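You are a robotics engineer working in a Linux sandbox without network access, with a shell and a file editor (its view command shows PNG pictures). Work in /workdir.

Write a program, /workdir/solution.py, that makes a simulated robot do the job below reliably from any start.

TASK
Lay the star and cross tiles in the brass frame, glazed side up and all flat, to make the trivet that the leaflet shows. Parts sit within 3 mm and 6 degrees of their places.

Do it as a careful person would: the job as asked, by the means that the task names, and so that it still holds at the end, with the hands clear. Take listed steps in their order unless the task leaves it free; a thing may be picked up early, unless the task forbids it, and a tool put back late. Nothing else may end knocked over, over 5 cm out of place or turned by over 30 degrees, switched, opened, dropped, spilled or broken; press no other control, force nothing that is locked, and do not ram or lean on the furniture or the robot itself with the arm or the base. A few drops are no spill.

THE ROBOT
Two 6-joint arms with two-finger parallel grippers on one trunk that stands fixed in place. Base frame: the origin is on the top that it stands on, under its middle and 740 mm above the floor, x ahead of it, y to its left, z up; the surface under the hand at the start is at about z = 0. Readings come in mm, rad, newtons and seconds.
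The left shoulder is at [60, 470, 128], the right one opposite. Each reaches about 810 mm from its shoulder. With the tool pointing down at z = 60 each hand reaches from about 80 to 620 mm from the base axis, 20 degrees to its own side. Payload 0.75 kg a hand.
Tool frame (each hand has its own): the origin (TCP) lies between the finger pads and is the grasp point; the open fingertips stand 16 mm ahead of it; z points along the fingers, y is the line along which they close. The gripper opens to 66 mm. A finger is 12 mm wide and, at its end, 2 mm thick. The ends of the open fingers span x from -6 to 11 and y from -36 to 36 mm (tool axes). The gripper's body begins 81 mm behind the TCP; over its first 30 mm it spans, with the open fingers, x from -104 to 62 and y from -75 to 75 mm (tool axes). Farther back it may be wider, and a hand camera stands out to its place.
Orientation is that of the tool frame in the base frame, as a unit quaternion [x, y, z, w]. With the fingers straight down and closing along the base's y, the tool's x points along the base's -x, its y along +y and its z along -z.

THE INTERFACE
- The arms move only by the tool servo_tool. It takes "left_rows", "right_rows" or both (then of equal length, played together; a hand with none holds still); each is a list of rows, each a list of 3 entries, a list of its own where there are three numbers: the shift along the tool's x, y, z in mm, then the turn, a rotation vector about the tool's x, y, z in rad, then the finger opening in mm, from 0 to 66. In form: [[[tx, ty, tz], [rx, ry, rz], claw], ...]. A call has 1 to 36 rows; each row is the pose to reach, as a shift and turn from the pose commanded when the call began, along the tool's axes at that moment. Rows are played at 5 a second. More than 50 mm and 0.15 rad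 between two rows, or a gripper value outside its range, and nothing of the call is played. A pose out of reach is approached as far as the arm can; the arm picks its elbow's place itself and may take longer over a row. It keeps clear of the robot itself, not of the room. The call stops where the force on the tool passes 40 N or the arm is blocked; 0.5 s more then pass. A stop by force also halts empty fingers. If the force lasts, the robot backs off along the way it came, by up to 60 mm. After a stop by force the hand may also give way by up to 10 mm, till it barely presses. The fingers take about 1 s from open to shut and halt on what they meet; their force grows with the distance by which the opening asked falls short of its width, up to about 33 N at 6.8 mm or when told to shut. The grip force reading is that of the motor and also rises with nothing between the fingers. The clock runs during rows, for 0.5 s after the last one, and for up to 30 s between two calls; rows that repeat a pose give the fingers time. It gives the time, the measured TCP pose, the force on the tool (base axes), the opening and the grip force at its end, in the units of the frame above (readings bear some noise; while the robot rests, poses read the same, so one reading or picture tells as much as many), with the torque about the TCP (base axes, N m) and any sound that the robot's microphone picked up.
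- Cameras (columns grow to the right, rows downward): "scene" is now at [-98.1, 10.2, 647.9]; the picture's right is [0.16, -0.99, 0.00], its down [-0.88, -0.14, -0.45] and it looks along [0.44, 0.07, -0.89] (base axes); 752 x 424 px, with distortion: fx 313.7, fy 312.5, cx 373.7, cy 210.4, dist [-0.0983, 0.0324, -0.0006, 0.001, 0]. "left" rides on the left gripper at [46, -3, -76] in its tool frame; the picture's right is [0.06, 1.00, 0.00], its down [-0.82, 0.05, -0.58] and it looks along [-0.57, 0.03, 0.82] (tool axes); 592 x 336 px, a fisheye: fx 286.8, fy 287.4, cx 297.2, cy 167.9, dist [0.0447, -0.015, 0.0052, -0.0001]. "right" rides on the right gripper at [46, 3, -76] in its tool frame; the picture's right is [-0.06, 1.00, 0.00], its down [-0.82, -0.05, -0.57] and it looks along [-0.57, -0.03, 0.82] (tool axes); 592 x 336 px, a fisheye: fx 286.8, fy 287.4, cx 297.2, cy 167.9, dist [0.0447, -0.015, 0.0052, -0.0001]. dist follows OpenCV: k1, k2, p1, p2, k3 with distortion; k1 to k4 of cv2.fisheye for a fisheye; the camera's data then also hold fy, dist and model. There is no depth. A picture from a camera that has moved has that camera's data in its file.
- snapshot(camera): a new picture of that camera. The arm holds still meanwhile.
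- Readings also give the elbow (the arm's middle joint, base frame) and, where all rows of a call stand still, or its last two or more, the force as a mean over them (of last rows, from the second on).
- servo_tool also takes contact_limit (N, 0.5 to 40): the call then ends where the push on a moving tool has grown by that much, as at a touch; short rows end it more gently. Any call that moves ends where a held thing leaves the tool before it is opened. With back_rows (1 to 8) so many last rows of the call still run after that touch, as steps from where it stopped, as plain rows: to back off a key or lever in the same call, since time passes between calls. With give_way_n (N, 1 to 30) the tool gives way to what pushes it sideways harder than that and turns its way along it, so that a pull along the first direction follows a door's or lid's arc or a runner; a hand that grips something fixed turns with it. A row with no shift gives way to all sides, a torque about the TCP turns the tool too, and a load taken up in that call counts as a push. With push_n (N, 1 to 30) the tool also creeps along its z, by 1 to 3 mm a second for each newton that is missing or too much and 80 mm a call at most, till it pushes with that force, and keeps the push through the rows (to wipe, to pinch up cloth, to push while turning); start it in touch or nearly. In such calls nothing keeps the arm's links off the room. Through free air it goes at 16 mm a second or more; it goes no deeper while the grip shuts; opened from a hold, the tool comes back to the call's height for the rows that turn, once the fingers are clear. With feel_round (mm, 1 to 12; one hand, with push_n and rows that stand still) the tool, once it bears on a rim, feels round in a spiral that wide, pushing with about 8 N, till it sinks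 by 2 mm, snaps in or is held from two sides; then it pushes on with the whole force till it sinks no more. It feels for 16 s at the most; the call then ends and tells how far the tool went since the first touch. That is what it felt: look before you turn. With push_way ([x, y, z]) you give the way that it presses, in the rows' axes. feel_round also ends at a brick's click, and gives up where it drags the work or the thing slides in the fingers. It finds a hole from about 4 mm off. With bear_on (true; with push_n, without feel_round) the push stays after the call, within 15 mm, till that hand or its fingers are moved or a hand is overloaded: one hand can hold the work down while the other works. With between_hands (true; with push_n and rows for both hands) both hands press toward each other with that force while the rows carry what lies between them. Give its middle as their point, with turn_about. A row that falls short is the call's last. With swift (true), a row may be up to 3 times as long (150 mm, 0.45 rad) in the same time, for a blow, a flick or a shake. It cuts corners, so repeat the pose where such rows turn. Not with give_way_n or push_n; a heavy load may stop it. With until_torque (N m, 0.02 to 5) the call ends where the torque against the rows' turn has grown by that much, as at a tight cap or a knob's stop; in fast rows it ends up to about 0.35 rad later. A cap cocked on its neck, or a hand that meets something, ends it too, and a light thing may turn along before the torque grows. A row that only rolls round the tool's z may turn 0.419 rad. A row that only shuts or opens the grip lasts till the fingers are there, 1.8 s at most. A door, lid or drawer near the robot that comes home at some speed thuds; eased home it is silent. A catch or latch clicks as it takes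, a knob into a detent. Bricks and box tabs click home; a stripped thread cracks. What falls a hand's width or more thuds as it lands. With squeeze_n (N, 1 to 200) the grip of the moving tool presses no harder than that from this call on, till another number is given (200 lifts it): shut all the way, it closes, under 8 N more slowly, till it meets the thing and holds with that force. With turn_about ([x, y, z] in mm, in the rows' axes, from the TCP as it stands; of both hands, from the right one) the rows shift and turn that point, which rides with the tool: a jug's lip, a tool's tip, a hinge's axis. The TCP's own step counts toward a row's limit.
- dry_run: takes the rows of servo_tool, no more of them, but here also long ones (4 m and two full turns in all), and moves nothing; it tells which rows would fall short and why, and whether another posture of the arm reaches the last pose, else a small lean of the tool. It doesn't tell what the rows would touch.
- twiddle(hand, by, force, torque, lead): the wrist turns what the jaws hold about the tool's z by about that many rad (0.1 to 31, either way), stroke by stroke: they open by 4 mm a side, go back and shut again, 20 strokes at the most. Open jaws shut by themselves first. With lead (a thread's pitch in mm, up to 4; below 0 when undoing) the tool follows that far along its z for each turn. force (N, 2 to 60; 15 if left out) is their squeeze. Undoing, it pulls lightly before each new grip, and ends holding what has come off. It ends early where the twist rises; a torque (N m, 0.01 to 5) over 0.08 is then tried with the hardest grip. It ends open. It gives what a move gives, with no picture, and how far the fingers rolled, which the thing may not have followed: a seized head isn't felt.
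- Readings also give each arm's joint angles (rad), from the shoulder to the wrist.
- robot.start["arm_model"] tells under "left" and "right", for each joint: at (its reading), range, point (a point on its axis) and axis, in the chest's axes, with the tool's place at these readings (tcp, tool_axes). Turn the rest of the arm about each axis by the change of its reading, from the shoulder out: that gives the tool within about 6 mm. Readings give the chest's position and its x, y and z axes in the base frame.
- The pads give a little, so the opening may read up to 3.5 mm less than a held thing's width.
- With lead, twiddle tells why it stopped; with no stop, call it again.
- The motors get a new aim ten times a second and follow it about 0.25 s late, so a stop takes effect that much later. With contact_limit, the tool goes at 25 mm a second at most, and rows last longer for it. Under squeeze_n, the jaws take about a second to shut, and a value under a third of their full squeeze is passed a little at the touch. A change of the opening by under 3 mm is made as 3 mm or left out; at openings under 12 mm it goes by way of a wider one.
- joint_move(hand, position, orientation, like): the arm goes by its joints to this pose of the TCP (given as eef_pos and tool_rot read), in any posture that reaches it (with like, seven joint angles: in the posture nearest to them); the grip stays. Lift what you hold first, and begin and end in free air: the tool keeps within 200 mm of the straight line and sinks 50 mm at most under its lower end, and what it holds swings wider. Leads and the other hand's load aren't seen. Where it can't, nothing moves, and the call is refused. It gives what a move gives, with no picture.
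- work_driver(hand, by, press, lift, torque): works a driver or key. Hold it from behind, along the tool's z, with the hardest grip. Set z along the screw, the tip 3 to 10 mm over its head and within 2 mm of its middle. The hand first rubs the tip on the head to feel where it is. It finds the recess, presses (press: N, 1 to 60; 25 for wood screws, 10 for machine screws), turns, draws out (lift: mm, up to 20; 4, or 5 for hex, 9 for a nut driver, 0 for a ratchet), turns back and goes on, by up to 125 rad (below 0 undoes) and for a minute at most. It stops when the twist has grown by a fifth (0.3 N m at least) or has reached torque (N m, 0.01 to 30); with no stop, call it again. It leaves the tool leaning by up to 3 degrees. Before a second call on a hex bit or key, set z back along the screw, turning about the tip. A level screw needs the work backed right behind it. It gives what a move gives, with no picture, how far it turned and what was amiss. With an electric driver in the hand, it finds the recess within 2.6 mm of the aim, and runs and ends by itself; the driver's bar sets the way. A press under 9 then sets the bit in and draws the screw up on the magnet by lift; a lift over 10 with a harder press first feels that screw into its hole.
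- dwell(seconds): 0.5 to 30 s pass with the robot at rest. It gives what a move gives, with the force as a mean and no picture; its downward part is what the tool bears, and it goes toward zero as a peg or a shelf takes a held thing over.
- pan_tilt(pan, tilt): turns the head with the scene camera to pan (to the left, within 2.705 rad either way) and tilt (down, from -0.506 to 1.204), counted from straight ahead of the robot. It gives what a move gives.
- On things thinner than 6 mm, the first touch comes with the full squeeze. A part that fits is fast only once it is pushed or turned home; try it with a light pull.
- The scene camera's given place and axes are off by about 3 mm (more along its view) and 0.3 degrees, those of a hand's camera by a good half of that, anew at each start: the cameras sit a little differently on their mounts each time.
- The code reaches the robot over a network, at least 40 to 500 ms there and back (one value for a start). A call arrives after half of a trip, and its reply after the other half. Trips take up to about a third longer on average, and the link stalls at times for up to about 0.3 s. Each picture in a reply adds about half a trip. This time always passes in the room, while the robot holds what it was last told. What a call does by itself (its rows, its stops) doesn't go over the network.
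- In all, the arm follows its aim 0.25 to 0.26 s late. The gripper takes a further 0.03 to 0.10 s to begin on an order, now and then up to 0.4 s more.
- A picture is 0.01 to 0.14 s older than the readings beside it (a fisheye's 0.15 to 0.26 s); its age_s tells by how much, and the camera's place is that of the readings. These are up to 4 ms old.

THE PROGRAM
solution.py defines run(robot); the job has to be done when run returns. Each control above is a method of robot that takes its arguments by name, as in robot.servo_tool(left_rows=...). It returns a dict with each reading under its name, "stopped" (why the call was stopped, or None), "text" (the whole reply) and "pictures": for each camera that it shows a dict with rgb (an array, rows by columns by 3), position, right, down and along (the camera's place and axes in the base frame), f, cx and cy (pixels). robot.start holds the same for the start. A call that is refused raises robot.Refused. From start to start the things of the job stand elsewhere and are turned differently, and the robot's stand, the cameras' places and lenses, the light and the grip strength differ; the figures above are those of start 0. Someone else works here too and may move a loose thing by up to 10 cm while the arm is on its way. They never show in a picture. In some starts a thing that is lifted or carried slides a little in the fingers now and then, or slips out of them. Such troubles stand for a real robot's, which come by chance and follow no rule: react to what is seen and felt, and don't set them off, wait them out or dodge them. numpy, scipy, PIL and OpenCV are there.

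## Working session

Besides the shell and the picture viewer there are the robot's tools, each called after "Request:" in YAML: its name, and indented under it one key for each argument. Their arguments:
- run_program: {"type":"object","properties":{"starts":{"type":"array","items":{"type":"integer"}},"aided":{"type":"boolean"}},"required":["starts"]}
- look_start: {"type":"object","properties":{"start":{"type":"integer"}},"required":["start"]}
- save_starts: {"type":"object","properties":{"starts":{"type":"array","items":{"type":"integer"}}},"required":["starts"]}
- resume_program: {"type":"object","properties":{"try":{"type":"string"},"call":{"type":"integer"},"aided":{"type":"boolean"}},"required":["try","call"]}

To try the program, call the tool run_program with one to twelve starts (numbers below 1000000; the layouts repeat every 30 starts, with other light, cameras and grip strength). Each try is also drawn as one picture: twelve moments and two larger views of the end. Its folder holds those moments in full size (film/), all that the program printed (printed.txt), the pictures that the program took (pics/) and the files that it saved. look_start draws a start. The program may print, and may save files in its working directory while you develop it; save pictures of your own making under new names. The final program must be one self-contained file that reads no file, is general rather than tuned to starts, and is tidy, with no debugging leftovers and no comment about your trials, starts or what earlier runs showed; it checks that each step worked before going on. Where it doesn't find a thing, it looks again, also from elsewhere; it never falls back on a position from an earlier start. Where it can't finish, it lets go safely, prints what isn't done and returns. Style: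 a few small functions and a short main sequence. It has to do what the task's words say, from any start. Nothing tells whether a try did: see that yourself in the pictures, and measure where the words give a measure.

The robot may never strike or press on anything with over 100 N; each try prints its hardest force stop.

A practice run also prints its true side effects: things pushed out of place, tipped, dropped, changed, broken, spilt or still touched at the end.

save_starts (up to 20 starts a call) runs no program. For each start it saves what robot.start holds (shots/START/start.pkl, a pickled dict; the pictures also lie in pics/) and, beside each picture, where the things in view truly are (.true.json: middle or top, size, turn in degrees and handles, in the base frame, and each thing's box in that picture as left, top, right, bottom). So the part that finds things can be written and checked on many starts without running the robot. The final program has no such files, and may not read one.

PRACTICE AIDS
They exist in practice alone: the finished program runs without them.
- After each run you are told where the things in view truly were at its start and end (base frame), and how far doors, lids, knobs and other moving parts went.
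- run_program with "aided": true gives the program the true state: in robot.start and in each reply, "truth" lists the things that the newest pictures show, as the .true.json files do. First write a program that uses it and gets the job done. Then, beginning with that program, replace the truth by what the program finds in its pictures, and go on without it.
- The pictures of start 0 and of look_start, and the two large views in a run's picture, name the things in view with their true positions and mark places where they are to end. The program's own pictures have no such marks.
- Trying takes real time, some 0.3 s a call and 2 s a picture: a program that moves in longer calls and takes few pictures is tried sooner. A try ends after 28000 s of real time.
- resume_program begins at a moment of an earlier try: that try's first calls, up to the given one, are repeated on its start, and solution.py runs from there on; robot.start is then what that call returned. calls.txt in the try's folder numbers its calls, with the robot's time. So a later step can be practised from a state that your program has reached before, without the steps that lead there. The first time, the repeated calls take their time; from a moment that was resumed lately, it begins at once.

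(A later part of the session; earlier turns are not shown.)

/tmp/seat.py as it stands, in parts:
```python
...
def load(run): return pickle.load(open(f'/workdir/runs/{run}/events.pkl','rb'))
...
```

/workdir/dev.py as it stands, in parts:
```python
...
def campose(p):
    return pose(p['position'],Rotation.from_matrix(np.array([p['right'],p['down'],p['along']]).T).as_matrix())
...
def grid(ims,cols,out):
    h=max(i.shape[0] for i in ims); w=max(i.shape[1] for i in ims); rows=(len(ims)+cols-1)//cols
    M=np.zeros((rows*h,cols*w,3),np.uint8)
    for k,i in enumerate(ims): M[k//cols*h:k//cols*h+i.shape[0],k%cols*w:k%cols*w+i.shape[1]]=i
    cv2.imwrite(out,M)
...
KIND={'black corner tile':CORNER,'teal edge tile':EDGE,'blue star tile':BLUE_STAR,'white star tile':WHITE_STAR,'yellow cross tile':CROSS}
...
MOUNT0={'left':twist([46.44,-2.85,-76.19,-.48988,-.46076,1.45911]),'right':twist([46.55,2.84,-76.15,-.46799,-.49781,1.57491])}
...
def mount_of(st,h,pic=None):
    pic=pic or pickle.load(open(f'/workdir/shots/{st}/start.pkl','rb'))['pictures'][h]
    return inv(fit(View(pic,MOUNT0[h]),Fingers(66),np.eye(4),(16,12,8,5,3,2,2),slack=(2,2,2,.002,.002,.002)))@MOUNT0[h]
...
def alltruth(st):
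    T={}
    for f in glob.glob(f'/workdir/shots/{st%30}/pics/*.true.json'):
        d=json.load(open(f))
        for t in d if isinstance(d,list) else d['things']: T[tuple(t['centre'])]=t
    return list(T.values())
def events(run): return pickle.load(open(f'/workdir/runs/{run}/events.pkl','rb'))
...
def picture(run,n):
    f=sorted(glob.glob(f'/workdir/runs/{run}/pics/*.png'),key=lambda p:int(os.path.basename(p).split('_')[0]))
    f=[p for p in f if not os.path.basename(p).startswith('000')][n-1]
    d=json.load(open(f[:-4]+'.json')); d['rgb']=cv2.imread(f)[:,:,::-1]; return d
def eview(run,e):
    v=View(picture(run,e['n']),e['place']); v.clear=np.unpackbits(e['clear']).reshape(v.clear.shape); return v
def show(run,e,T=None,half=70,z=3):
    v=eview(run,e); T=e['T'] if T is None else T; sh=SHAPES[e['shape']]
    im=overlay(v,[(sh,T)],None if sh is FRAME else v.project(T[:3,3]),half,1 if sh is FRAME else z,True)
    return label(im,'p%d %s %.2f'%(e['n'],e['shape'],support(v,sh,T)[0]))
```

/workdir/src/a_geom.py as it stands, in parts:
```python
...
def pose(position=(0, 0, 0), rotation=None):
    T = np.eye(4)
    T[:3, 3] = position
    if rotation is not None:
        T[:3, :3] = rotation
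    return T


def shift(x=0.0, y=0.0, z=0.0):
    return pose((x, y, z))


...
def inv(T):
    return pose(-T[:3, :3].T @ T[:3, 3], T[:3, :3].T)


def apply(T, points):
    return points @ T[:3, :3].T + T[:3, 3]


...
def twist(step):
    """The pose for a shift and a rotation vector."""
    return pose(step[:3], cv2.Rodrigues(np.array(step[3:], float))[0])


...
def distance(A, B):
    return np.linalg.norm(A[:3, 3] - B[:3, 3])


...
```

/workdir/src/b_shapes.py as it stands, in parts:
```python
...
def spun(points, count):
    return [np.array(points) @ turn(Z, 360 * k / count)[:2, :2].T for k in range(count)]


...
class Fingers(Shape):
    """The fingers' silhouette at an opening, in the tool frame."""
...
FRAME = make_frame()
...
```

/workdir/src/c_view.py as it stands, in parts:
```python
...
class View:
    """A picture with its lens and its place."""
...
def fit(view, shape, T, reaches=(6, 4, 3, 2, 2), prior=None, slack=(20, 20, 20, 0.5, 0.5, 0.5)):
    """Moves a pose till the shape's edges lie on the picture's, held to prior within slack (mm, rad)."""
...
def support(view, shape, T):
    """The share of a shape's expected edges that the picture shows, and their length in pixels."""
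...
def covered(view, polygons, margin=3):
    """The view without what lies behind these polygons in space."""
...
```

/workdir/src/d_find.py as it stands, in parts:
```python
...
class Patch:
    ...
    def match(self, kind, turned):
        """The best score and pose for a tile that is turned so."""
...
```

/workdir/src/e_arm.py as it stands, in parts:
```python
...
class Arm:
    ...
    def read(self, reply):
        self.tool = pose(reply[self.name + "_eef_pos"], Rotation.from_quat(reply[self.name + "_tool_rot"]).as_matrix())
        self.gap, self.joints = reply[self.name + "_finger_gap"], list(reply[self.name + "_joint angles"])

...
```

```bash
cd /workdir && ls runs/012_start4/pics | grep -E "^36[0-9]" | tr '\n' ' '; grep -E " c36[2-4] " runs/012_start4/trace.txt | cut -c1-150; grep -E "recog" runs/012_start4/trace.txt | sed -n '15,32p' | cut -c1-130; du -sh runs
```

```text
360_right.json 360_right.png 362_right.json 362_right.png 365_right.json 365_right.png 367_right.json 367_right.png 369_right.json 369_right.png  801 c362 p139   reloc frame share 0.54 len 1198 moved [-2.5  5.8  0.6] [0.6 4.3 0. ] 0.6s
 801 c362 p139   reloc corner face share 0.96 len 236 moved [ 1.  -0.3 -3.8] [ 1.1 -0.4 -0. ] 0.1s
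 801 c362 p139   seat 2 True [-0.5  0.1  0. ] [ 0.   0.  -0.9]
 801 c362 p139   reloc edge face share 0.63 len 412 moved [ 2.8 -0.8 -6.3] [ 4.2 -1.2 -1.1] 0.1s
 801 c362 p139   seat 6 True [-1.3  1.7 -6.2] [-4.   1.7 -0.7]
 806 c363 p139   glide l 101 to [202.1  24.8  76. ] err [1.8 0.3 0.3] [-0.2 -0.1 -0. ] F [ 1.7 -4.2 -1.2]
 806 c364 p140   reloc frame share 0.73 len 1466 moved [ 3.7 -3.7 -2.3] [-0.1 -4.1 -0.3] 0.6s
 806 c364 p140   reloc corner face share 0.43 len 244 moved [-2.   5.7  1. ] [-1.7 -0.1  1.2] 0.1s
 806 c364 p140   seat 3 False [ 0.2 -0.5  0. ] [ 0.   0.  -0.5]
 809 c366 p141   recog 1 [213.   19.6  10. ] ('blue star', array([233.3,  22.1,  25.2]), 5) share 0.78 0.6s
 812 c368 p142   recog 1 [231.1   4.3  13. ] ('edge', array([217.8, -25.5,  19.7]), 177) share 0.59 0.5s
 819 c370 p143   recog 2 [231.1   4.3  13. ] ('white star', array([235.8,  21.4,  25.3]), 175) share 0.61 1.4s
 834 c373 p144   recog 3 [231.1   4.3  13. ] ('white star', array([236.2,  22.7,  24.8]), 173) share 0.52 2.9s
 843 c375 p145   recog 1 [190. 128.  13.] ('corner', array([205.5, 146.1,   9.8]), 176) share 0.50 0.5s
 850 c377 p146   recog 2 [190. 128.  13.] ('edge', array([221.2, 136.1,  18. ]), 173) share 0.43 1.3s
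 865 c380 p147   recog 3 [190. 128.  13.] None share 0.00 2.5s
 886 c386 p149   recog 1 [216. 222.  13.] ('corner', array([209.8, 187.6,  19.8]), 163) share 0.43 0.5s
 893 c388 p150   recog 2 [216. 222.  13.] ('edge', array([243.6, 228.5,  26.5]), 174) share 0.43 1.4s
 908 c391 p151   recog 3 [216. 222.  13.] None share 0.00 2.5s
 927 c397 p153   recog 1 [ 304. -402.   13.] ('white star', array([ 294.3, -423. ,    8.5]), 92) share 0.51 0.5s
 935 c399 p154   recog 2 [ 304. -402.   13.] None share 0.00 1.2s
 949 c402 p155   recog 3 [ 304. -402.   13.] None share 0.00 2.3s
 977 c413 p158   recog 1 [298.3  25.   21. ] ('corner', array([313.9,   7. ,  20.3]), 174) share 0.59 0.5s
 984 c415 p159   recog 2 [298.3  25.   21. ] ('corner', array([313.7,   7. ,  20.3]), 174) share 0.43 1.2s
 998 c418 p160   recog 3 [298.3  25.   21. ] ('corner', array([309.6,  35.7,   4.8]), 3) share 0.47 1.9s
1006 c420 p161   recog 1 [303.7 -18.6  21. ] ('edge', array([315.1, -12.1,  27.7]), 173) share 0.68 0.5s
1011 c422 p162   recog 2 [303.7 -18.6  21. ] ('corner', array([311.6,  -2.6,  21.7]), 177) share 0.49 1.3s
1.4G	runs
```

```bash
cd /workdir && export OMP_NUM_THREADS=1; cat > /tmp/a.py <<'E'
exec(open('/workdir/dev.py').read())
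run='012_start4'; E=[e for e in events(run) if e['kind']=='reloc' and e['shape']=='frame' and e['n'] in (139,140)]
ims=[show(run,e) for e in E]+[picture(run,n)['rgb'][:,:,::-1] for n in (139,140)]
grid(ims,2,'/workdir/v/a.png')
E
python3 /tmp/a.py; df -h /workdir | tail -1
```

```text
/dev/vda        252G  3.3G   78G   5% /
```

View /workdir/v/a.png

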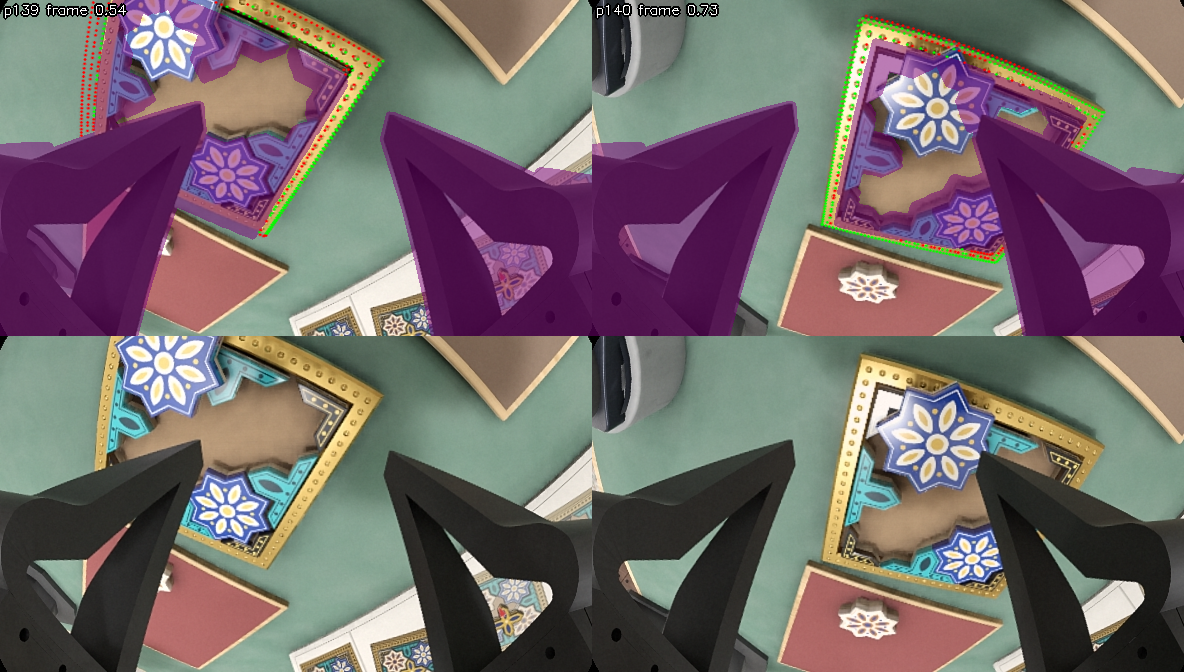

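```bash
cd /workdir
export OMP_NUM_THREADS=1 OPENBLAS_NUM_THREADS=1; cat > /tmp/a.py <<'E'
exec(open('/workdir/dev.py').read())
import collections
runs=['012_start%d'%s for s in (4,23,1,3)]
S=collections.defaultdict(list); low=[]
for run in runs:
    for e in events(run):
        if e['kind']=='reloc':
            S[e['shape']].append(e['share'])
            if e['shape']=='frame' and (e['share']<.62): low.append((run,e))
for k,v in S.items(): print(k,len(v),np.percentile(v,[0,2,10,50,90]))
def reloc2(view, shape, T, span, slack=(4, 4, 3, 0.07, 0.07, 0.1)):
    def merit(at):
        share, length = support(view, shape, at)
        return (share - 0.3) * np.sqrt(length)
    steps = [(0, 0)] + [step for far in (1.5, 3, 5, 7.5, 10, 13, 16, 20, 24) if far <= span
                        for step in np.vstack(spun([(far, 0)], round(4 + 2 * far)))]
    poses = [fit(view, shape, shift(*step) @ T, (4, 3, 2), slack=slack) for step in steps]
    best=sorted(poses, key=merit)[-4:]
    T = max((fit(view, shape, at, reaches, slack=slack) for at in best+[T] for reaches in ((5,3,2,2),(14,11,8,6,4,3,2,2))), key=merit)
    return T, support(view, shape, T)[0]
print(len(low))
for run,e in low[::max(1,len(low)//25)]+[x for x in low if x[1]['n']==139]:
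    v=eview(run,e); T,s=reloc2(v,FRAME,e['T0'],13)
    print(run,e['n'],'%.2f -> %.2f'%(e['share'],s),int(support(v,FRAME,T)[1]),T[:3,3]-e['T'][:3,3])
E
python3 /tmp/a.py
```

```text
frame 346 [0.54 0.57 0.65 0.81 0.9 ]
corner 203 [0.01 0.67 0.72 0.81 0.87]
corner face 76 [0.43 0.86 0.96 0.97 0.98]
edge 186 [0.55 0.64 0.68 0.85 0.91]
edge face 92 [0.5  0.63 0.71 0.97 0.99]
blue star 293 [0.13 0.81 0.88 0.91 0.92]
blue star face 27 [0.93 0.93 0.94 0.96 0.98]
white star 59 [0.43 0.85 0.87 0.9  0.92]
white star face 13 [0.92 0.93 0.95 0.97 0.98]
cross 29 [0.78 0.79 0.8  0.83 0.89]
cross face 3 [0.98 0.98 0.98 0.98 0.98]
25
012_start4 75 0.59 -> 0.59 1282 [ 0.   -0.    0.01]
012_start4 119 0.59 -> 0.59 1859 [ 0.  0. -0.]
012_start4 139 0.54 -> 0.59 1201 [ 1.21 -0.55 -0.55]
012_start4 445 0.55 -> 0.55 1581 [ 0. -0.  0.]
012_start4 446 0.58 -> 0.58 1534 [0. 0. 0.]
012_start4 447 0.60 -> 0.60 1564 [0.01 0.   0.01]
012_start4 448 0.57 -> 0.57 1763 [0. 0. 0.]
012_start4 449 0.61 -> 0.61 1477 [0. 0. 0.]
012_start4 451 0.61 -> 0.61 1646 [-0.  0. -0.]
012_start4 452 0.57 -> 0.58 1874 [ 0.01 -0.   -0.  ]
012_start4 453 0.57 -> 0.57 1848 [0. 0. 0.]
012_start4 454 0.57 -> 0.57 1842 [0. 0. 0.]
012_start4 455 0.57 -> 0.57 1860 [-0.  0. -0.]
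012_start4 456 0.57 -> 0.57 1892 [-0.  0. -0.]
012_start4 457 0.55 -> 0.55 1898 [0. 0. 0.]
012_start4 458 0.56 -> 0.56 1915 [0. 0. 0.]
012_start4 459 0.56 -> 0.56 1894 [0. 0. 0.]
012_start4 460 0.60 -> 0.60 1775 [-0.  0.  0.]
012_start23 53 0.58 -> 0.58 1778 [0. 0. 0.]
012_start23 56 0.58 -> 0.58 1771 [ 0.01 -0.22 -0.29]
012_start23 101 0.58 -> 0.58 1658 [0. 0. 0.]
012_start23 111 0.61 -> 0.61 1760 [0. 0. 0.]
012_start3 78 0.59 -> 0.81 1211 [1.95 0.92 3.37]
012_start3 80 0.62 -> 0.62 1973 [ 0.  0. -0.]
012_start3 81 0.59 -> 0.59 1959 [0. 0. 0.]
012_start4 139 0.54 -> 0.59 1201 [ 1.21 -0.55 -0.55]
```

```bash
cd /workdir && export OMP_NUM_THREADS=1 OPENBLAS_NUM_THREADS=1; cat > /tmp/a.py <<'E'
exec(open('/workdir/dev.py').read())
runs=['012_start%d'%s for s in (4,23,1,3)]
F=[(run,e) for run in runs for e in events(run) if e['kind']=='reloc' and e['shape']=='frame' and not (run=='012_start4' and e['n']>141)]
rng=np.random.default_rng(0)
def make(steps,r1,finals,n,freeze=False):
  def f(view, shape, T, span, slack=(4, 4, 3, 0.07, 0.07, 0.1)):
    def merit(at):
        share, length = support(view, shape, at)
        return (share - 0.3) * np.sqrt(length)
    sl=(4,4,3,1e-4,1e-4,.1) if freeze else slack
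    poses = [fit(view, shape, shift(*step) @ T, r1, slack=sl) for step in steps]
    best=sorted(poses, key=merit)[-n:]
    T = max((fit(view, shape, at, reaches, slack=slack) for at in best for reaches in finals), key=merit)
    return T, merit(T)
  return f
ring=[(0, 0)] + [step for far in (1.5, 3, 5, 7.5, 10, 13) for step in np.vstack(spun([(far, 0)], round(4 + 2 * far)))]
V=dict(cur=make(ring,(4,3,2),[(5,3,2,2)],5),
 big=make(ring,(4,3,2),[(5,3,2,2),(14,11,8,6,4,3,2,2)],5),
 frz=make(ring,(6,4,3),[(5,3,2,2),(12,8,5,3,2,2)],5,True),
 r8=make(ring,(8,5,3),[(5,3,2,2),(12,8,5,3,2,2)],5))
res={k:[] for k in V}; tm={k:0 for k in V}
sel=F[::5]+[x for x in F if (x[0],x[1]['n']) in (('012_start4',139),('012_start3',78))]
for run,e in sel:
    v=eview(run,e); w=e['place'][:3,3]+120*Z
    T0=e['T0'] if e['n'] in (139,78) else pose(w+rng.normal(0,1.5,3))@twist(np.r_[0,0,0,rng.normal(0,.018,3)])@pose(-w)@e['T']
    out={}
    for k,f in V.items():
        t=time.time(); out[k]=f(v,FRAME,T0,13); tm[k]+=time.time()-t
    b=max(out.values(),key=lambda o:o[1]); 
    for k in V: res[k].append(distance(out[k][0],b[0]))
    if e['n'] in (139,78) or max(res[k][-1] for k in V)>1: print(run,e['n'],' '.join('%s %.1f/%.1f'%(k,out[k][1],res[k][-1]) for k in V),distance(b[0],e['T']).round(1))
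for k in V: print(k,np.mean(np.array(res[k])>1),tm[k]/len(sel))
E
python3 /tmp/a.py
```

```text
012_start4 97 cur 15.0/1.6 big 21.2/0.0 frz 21.2/0.0 r8 21.3/0.0 0.0
012_start23 124 cur 11.9/7.1 big 16.7/0.0 frz 16.7/0.0 r8 16.7/0.0 0.0
012_start23 159 cur 13.5/3.3 big 16.9/0.0 frz 16.9/0.0 r8 16.9/0.0 0.0
012_start1 65 cur 16.5/1.5 big 19.3/0.0 frz 19.3/0.0 r8 19.3/0.0 0.0
012_start1 97 cur 11.6/3.7 big 14.7/1.2 frz 7.7/12.1 r8 19.7/0.0 0.0
012_start3 121 cur 5.4/2.2 big 8.0/0.8 frz 8.0/0.8 r8 8.1/0.0 2.2
012_start4 139 cur 8.5/9.9 big 16.8/0.0 frz 17.0/0.0 r8 17.0/0.0 9.9
012_start3 78 cur 9.8/4.1 big 17.7/0.1 frz 17.7/0.0 r8 17.7/0.0 4.1
cur 0.11764705882352941 0.5975732417667613
big 0.014705882352941176 0.6695255847538218
frz 0.014705882352941176 0.6942410469055176
r8 0.0 0.7316684337223277
```

```bash
cd /workdir && export OMP_NUM_THREADS=1 OPENBLAS_NUM_THREADS=1; python3 - <<'E'
s=open('src/c_view.py').read()
s=s.replace('''    poses = [fit(view, shape, shift(*step) @ T, (4, 3, 2), slack=slack) for step in steps]
    T = max((fit(view, shape, at, (5, 3, 2, 2), slack=slack) for at in sorted(poses, key=merit)[-5:]), key=merit)
''','''    poses = [fit(view, shape, shift(*step) @ T, (8, 5, 3) if shape is FRAME else (4, 3, 2), slack=slack) for step in steps]
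    T = max((fit(view, shape, at, reaches, slack=slack) for at in sorted(poses, key=merit)[-4:]
             for reaches in ((5, 3, 2, 2), (12, 8, 5, 3, 2, 2))), key=merit)
''')
open('src/c_view.py','w').write(s)
E
cat >> dev.py <<'E'
import re
def handview(run,n,M={}):
    p=picture(run,n); f=sorted(glob.glob(f'/workdir/runs/{run}/pics/*.png'),key=lambda p:int(os.path.basename(p).split('_')[0]))
    h=[x for x in f if not os.path.basename(x).startswith('000')][n-1].split('_')[-1][:-4]
    if (run,h) not in M:
        d=json.load(open(f'/workdir/runs/{run}/pics/000_{h}.json')); d['rgb']=cv2.imread(f'/workdir/runs/{run}/pics/000_{h}.png')[:,:,::-1]; M[run,h]=mount_of(0,h,d)
    tool=campose(p)@inv(MOUNT0[h])
    return covered(View(p,tool@M[run,h]),[apply(tool,q) for q in Fingers(66).hulls],3)
def episodes(run):
    out=[]
    for l in open(f'/workdir/runs/{run}/trace.txt'):
        m=re.match(r'\s*(\d+) c\d+ p(\d+)\s+recog (\d) \[([^\]]*)\] (.*) share (\S+)',l)
        if m:
            if m[3]=='1': out.append(dict(run=run,spot=np.array(m[4].split(),float),n=[],res=[],t=int(m[1])))
            out[-1]['n'].append(int(m[2])); out[-1]['res'].append((m[5],float(m[6])))
    return out
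E
cat > /tmp/ep.py <<'E'
exec(open('/workdir/dev.py').read())
EP=[]
for run,tmax in (('011_start23',900),('012_start4',1300),('012_start23',9999),('012_start1',9999),('012_start3',9999),('012_start22',1200),('012_start26',430)):
    ev=events(run); seen=[]
    for e in episodes(run):
        if e['t']>tmax or any(np.linalg.norm(e['spot']-s)<3 for s in seen[:-1] if len(e['n'])>1 and run!='012_start22'): continue
        seen.append(e['spot'])
        near=min((x for x in ev if x.get('truth')),key=lambda x:abs(x['n']-e['n'][0]))
        tr=[t for x in ev if x.get('truth') and x['n'] in e['n'] for t in x['truth'] if t['name'] in KIND]
        if not tr: tr=[t for t in alltruth(int(run.split('start')[1])) if t['name'] in KIND]
        t=min(tr,key=lambda t:np.linalg.norm(np.array(t['centre'][:2])-e['spot'][:2]))
        e['true']=t; e['d']=np.linalg.norm(np.array(t['centre'][:2])-e['spot'][:2]); EP.append(e)
pickle.dump(EP,open('/tmp/ep.pkl','wb'))
one=[e for e in EP if len(e['n'])==1]
print(len(EP),len(one),np.percentile([e['res'][0][1] for e in one],[0,2,5,10,50]),np.percentile([e['d'] for e in one],[50,90,100]))
for e in EP:
    if len(e['n'])>1 and e['d']<35: print(e['run'][4:],e['n'][0],e['true']['name'][:12],e['true']['tilt'],'d%.0f'%e['d'],[(r[0][2:8],r[0].split(',')[-1],r[1]) for r in e['res']])
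print(sum(len(e['n'])>1 and e['d']>=35 for e in EP))
E
python3 /tmp/ep.py
```

```text
162 94 [0.55 0.64 0.7  0.74 0.85] [ 7.04 14.23 30.02]
start23 2 blue star ti 0 d5 [('ne', 'None', 0.0), ('ne', 'None', 0.0), ('ne', 'None', 0.0)]
start23 13 blue star ti 0 d19 [('ne', 'None', 0.0), ('ne', 'None', 0.0), ('ne', 'None', 0.0)]
start23 21 blue star ti 0 d27 [('ne', 'None', 0.0), ('ne', 'None', 0.0), ('ne', 'None', 0.0)]
start23 28 blue star ti 0 d24 [('ne', 'None', 0.0), ('ne', 'None', 0.0), ('ne', 'None', 0.0)]
start23 62 teal edge ti 0 d29 [('corner', ' 175)', 0.62), ('corner', ' 179)', 0.59), ('corner', ' 175)', 0.49)]
start23 68 black corner 0 d31 [('white ', ' 85)', 0.46), ('ne', 'None', 0.0), ('ne', 'None', 0.0)]
start4 142 blue star ti 0 d18 [("edge',", ' 177)', 0.59), ('white ', ' 175)', 0.61), ('white ', ' 173)', 0.52)]
start4 158 black corner 0 d8 [('corner', ' 174)', 0.59), ('corner', ' 174)', 0.43), ('corner', ' 3)', 0.47)]
start4 161 teal edge ti 0 d6 [("edge',", ' 173)', 0.68), ('corner', ' 177)', 0.49), ("edge',", ' 5)', 0.44)]
start4 164 black corner 0 d9 [('white ', ' 178)', 0.79), ('white ', ' 180)', 0.59), ('white ', ' 178)', 0.59)]
start4 171 teal edge ti 0 d6 [("edge',", ' 175)', 0.79), ('corner', ' 176)', 0.57), ('corner', ' 177)', 0.5)]
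start4 174 black corner 0 d8 [('white ', ' 179)', 0.77), ('white ', ' 179)', 0.57), ('white ', ' 177)', 0.5)]
start4 177 teal edge ti 0 d6 [('corner', ' 86)', 0.52), ('ne', 'None', 0.0), ('corner', ' 169)', 0.42)]
start4 180 black corner 0 d7 [("edge',", ' 21)', 0.45), ('corner', ' 83)', 0.46), ('corner', ' 2)', 0.42)]
start1 12 teal edge ti 90 d6 [("edge',", ' 88)', 0.77), ("edge',", ' 88)', 0.67), ("edge',", ' 88)', 0.53)]
start1 25 teal edge ti 90 d16 [("edge',", ' 91)', 0.77), ("edge',", ' 91)', 0.74), ("edge',", ' 91)', 0.78)]
start3 12 teal edge ti 90 d3 [("edge',", ' 89)', 0.75), ("edge',", ' 90)', 0.8), ("edge',", ' 90)', 0.53)]
start22 12 black corner 180 d18 [('corner', ' 178)', 0.66), ('corner', ' 177)', 0.66), ('corner', ' 177)', 0.57)]
start22 26 black corner 90 d23 [('ne', 'None', 0.0), ('corner', ' 92)', 0.48), ('ne', 'None', 0.0)]
start22 30 black corner 90 d5 [('ne', 'None', 0.0), ('corner', ' 92)', 0.41), ('ne', 'None', 0.0)]
start22 58 white star t 0 d30 [("edge',", ' 77)', 0.46), ('ne', 'None', 0.0), ('ne', 'None', 0.0)]
start26 17 black corner 74 d15 [('corner', ' 75)', 0.7), ('corner', ' 75)', 0.41), ('corner', ' 76)', 0.43)]
start26 30 black corner 0 d12 [('white ', ' 77)', 0.49), ('ne', 'None', 0.0), ('ne', 'None', 0.0)]
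start26 35 teal edge ti 0 d26 [('corner', ' 177)', 0.64), ('corner', ' 177)', 0.53), ('corner', ' 177)', 0.47)]
start26 39 black corner 74 d27 [('corner', ' 75)', 0.7), ('corner', ' 80)', 0.46), ('ne', 'None', 0.0)]
43
```

```bash
cd /workdir; wc -l src/*.py; cat build.py; cat exp/trace.py
```

```text
   85 src/a_geom.py
  205 src/b_shapes.py
  135 src/c_view.py
   71 src/d_find.py
  104 src/d_table.py
  130 src/e_arm.py
  229 src/f_plan.py
  398 src/g_job.py
 1357 total
import sys,glob
# usage: build.py [extra files appended]   -> solution.py
parts=sorted(glob.glob('/workdir/src/[a-y]_*.py'))+sys.argv[1:]
open('/workdir/solution.py','w').write(''.join(open(p).read() for p in parts))
print(len(open('/workdir/solution.py').readlines()),'lines')


# ---- development only
import pickle, time, traceback
np.set_printoptions(precision=1, suppress=True, linewidth=200)
TRACE = dict(n=0, t=0.0, calls=0, truth=None, events=[])
def say(*a): print("%4.0f c%d p%d" % (TRACE["t"], TRACE["calls"], TRACE["n"]), *a, file=TRACE.setdefault("f", open("trace.txt", "a")), flush=True)
class Spy:
    def __init__(self, robot): self.r = robot; self.start = robot.start; self.Refused = robot.Refused
    def __getattr__(self, name):
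        def call(**k):
            r = getattr(self.r, name)(**k); TRACE["calls"] += 1
            TRACE["t"] = r.get("time_s", TRACE["t"]); TRACE["last"] = r if "time_s" in r else TRACE.get("last")
            if name == "snapshot": TRACE["n"] += 1; TRACE["truth"] = r.get("truth")
            if r.get("stopped"): say("STOPPED", r["stopped"])
            return r
        return call
def brief(T): return "%s h%.1f t%.1f" % (T[:3, 3], heading(T), tilt(T))
def six(T): return "%s %s" % (T[:3, 3], np.degrees(rotvec(T)))
def wrapf(owner, name, after=None, before=None):
    old = owner[name] if isinstance(owner, dict) else getattr(owner, name)
    def new(*a, **k):
        pre = before(*a, **k) if before else None
        t = time.process_time(); r = old(*a, **k)
        if after: after(r, pre, time.process_time() - t, *a, **k)
        return r
    if isinstance(owner, dict): owner[name] = new
    else: setattr(owner, name, new)
def shape_name(s): return getattr(s, "name", None) or ("frame" if s is FRAME else next((k.name + " face" for k in TILES if k.face is s), "shape"))
def on_reloc(r, pre, dt, view, shape, T, span, *a, **k):
    say("  reloc", shape_name(shape), "share %.2f len %d" % (r[1], support(view, shape, r[0])[1]), "moved", r[0][:3, 3] - T[:3, 3], np.degrees(rotvec(r[0] @ inv(T))), "%.1fs" % dt)
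    TRACE["events"].append(dict(kind="reloc", n=TRACE["n"], shape=shape_name(shape), T0=T, T=r[0], share=r[1], place=view.place, clear=np.packbits(view.clear), truth=TRACE["truth"]))
def on_recog(r, pre, dt, views, point, *a, **k):
    say("  recog", len(views), point, r[0] and (r[0].kind.name, r[0].middle(), round(tilt(r[0].pose))), "share %.2f %.1fs" % (r[1], dt))
    if r[0]: TRACE["events"].append(dict(kind="recog", n=TRACE["n"], shape=r[0].kind.name, T=r[0].pose, share=r[1], place=views[-1].place, clear=np.packbits(views[-1].clear), truth=TRACE["truth"]))
def on_glide(r, pre, dt, arm, T):
    say("  glide", arm.name[0], "%.0f" % distance(pre, T), "to", tip(T), "err", tip(arm.tool) - tip(T), np.degrees(rotvec(arm.tool @ inv(T))), "F", np.array(TRACE["last"][arm.name + "_ft_force"]))
    TRACE["events"].append(dict(kind="glide", n=TRACE["n"], arm=arm.name, start=pre, T=T, tool=arm.tool, aim=arm.aim))
wrapf(globals(), "relocate", on_reloc)
wrapf(globals(), "recognise", on_recog)
wrapf(globals(), "miss", lambda r, *a: say("  miss", np.array(r), "release", TRACE.get("release")))
wrapf(Arm, "glide", on_glide, lambda arm, T: arm.tool)
wrapf(Arm, "grip", lambda r, p, dt, arm, o: say("  grip", o, "gap", arm.gap, "force", TRACE["last"][arm.name + "_grasp_force"]))
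wrapf(Eyes, "survey", lambda r, p, dt, j: say("SURVEY frame", brief(j.frame), "leaflet", brief(j.table.leaflet), "loose", len(j.loose), "%.1fs" % dt))
wrapf(Job, "take", None, lambda j, g: say("TAKE", g.arm.name, g.piece.kind.name, g.piece.middle(), "tilt %.0f" % tilt(g.piece.pose), "lean %.0f" % (180 - tilt(g.tool)), "w", g.width, "open", g.opening, "cost %.1f" % g.cost))
wrapf(Job, "lay", None, lambda j, g, p: say("LAY", j.places.index(p), "held off", six(g.tool @ g.arm.held.pose)))
wrapf(Job, "set_down", None, lambda j, arm, T: say("SET DOWN", tip(T), "lean %.0f" % (180 - tilt(T)), "tile tilt %.0f" % tilt(T @ arm.held.pose)))
wrapf(Job, "topple", None, lambda *a: say("TOPPLE"))
wrapf(Job, "nudge", None, lambda j, p: say("NUDGE", j.places.index(p), six(j.offset(p))))
wrapf(Job, "release_height", lambda r, *a: TRACE.update(release=r))
wrapf(Job, "free_spot", lambda r, p, dt, *a: say("  free spot %.1f %.1fs" % (r[0], dt)))
wrapf(Eyes, "see_laid", lambda r, p, dt, j, arm, view, place: say("  seat", j.places.index(place), r, six(j.offset(place))))
wrapf(Arm, "push", lambda r, p, dt, arm, by: say("  push", by, "moved", tip(arm.tool) - p, "F", np.array(TRACE["last"][arm.name + "_ft_force"])), lambda arm, by: tip(arm.tool))
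wrapf(Job, "undone", lambda r, p, dt, j: say("FINAL", " ".join("%.1f" % np.linalg.norm(j.offset(q)[:3, 3]) for q in j.places if q in j.laid)))
_init = Setback.__init__
Setback.__init__ = lambda self, text: (say("SETBACK", text), Exception.__init__(self, text))[1]
_run = run
def run(robot):
    try:
        _run(Spy(robot))
    except Exception:
        say(traceback.format_exc()); raise
    finally:
        pickle.dump(TRACE["events"], open("events.pkl", "wb"))
```

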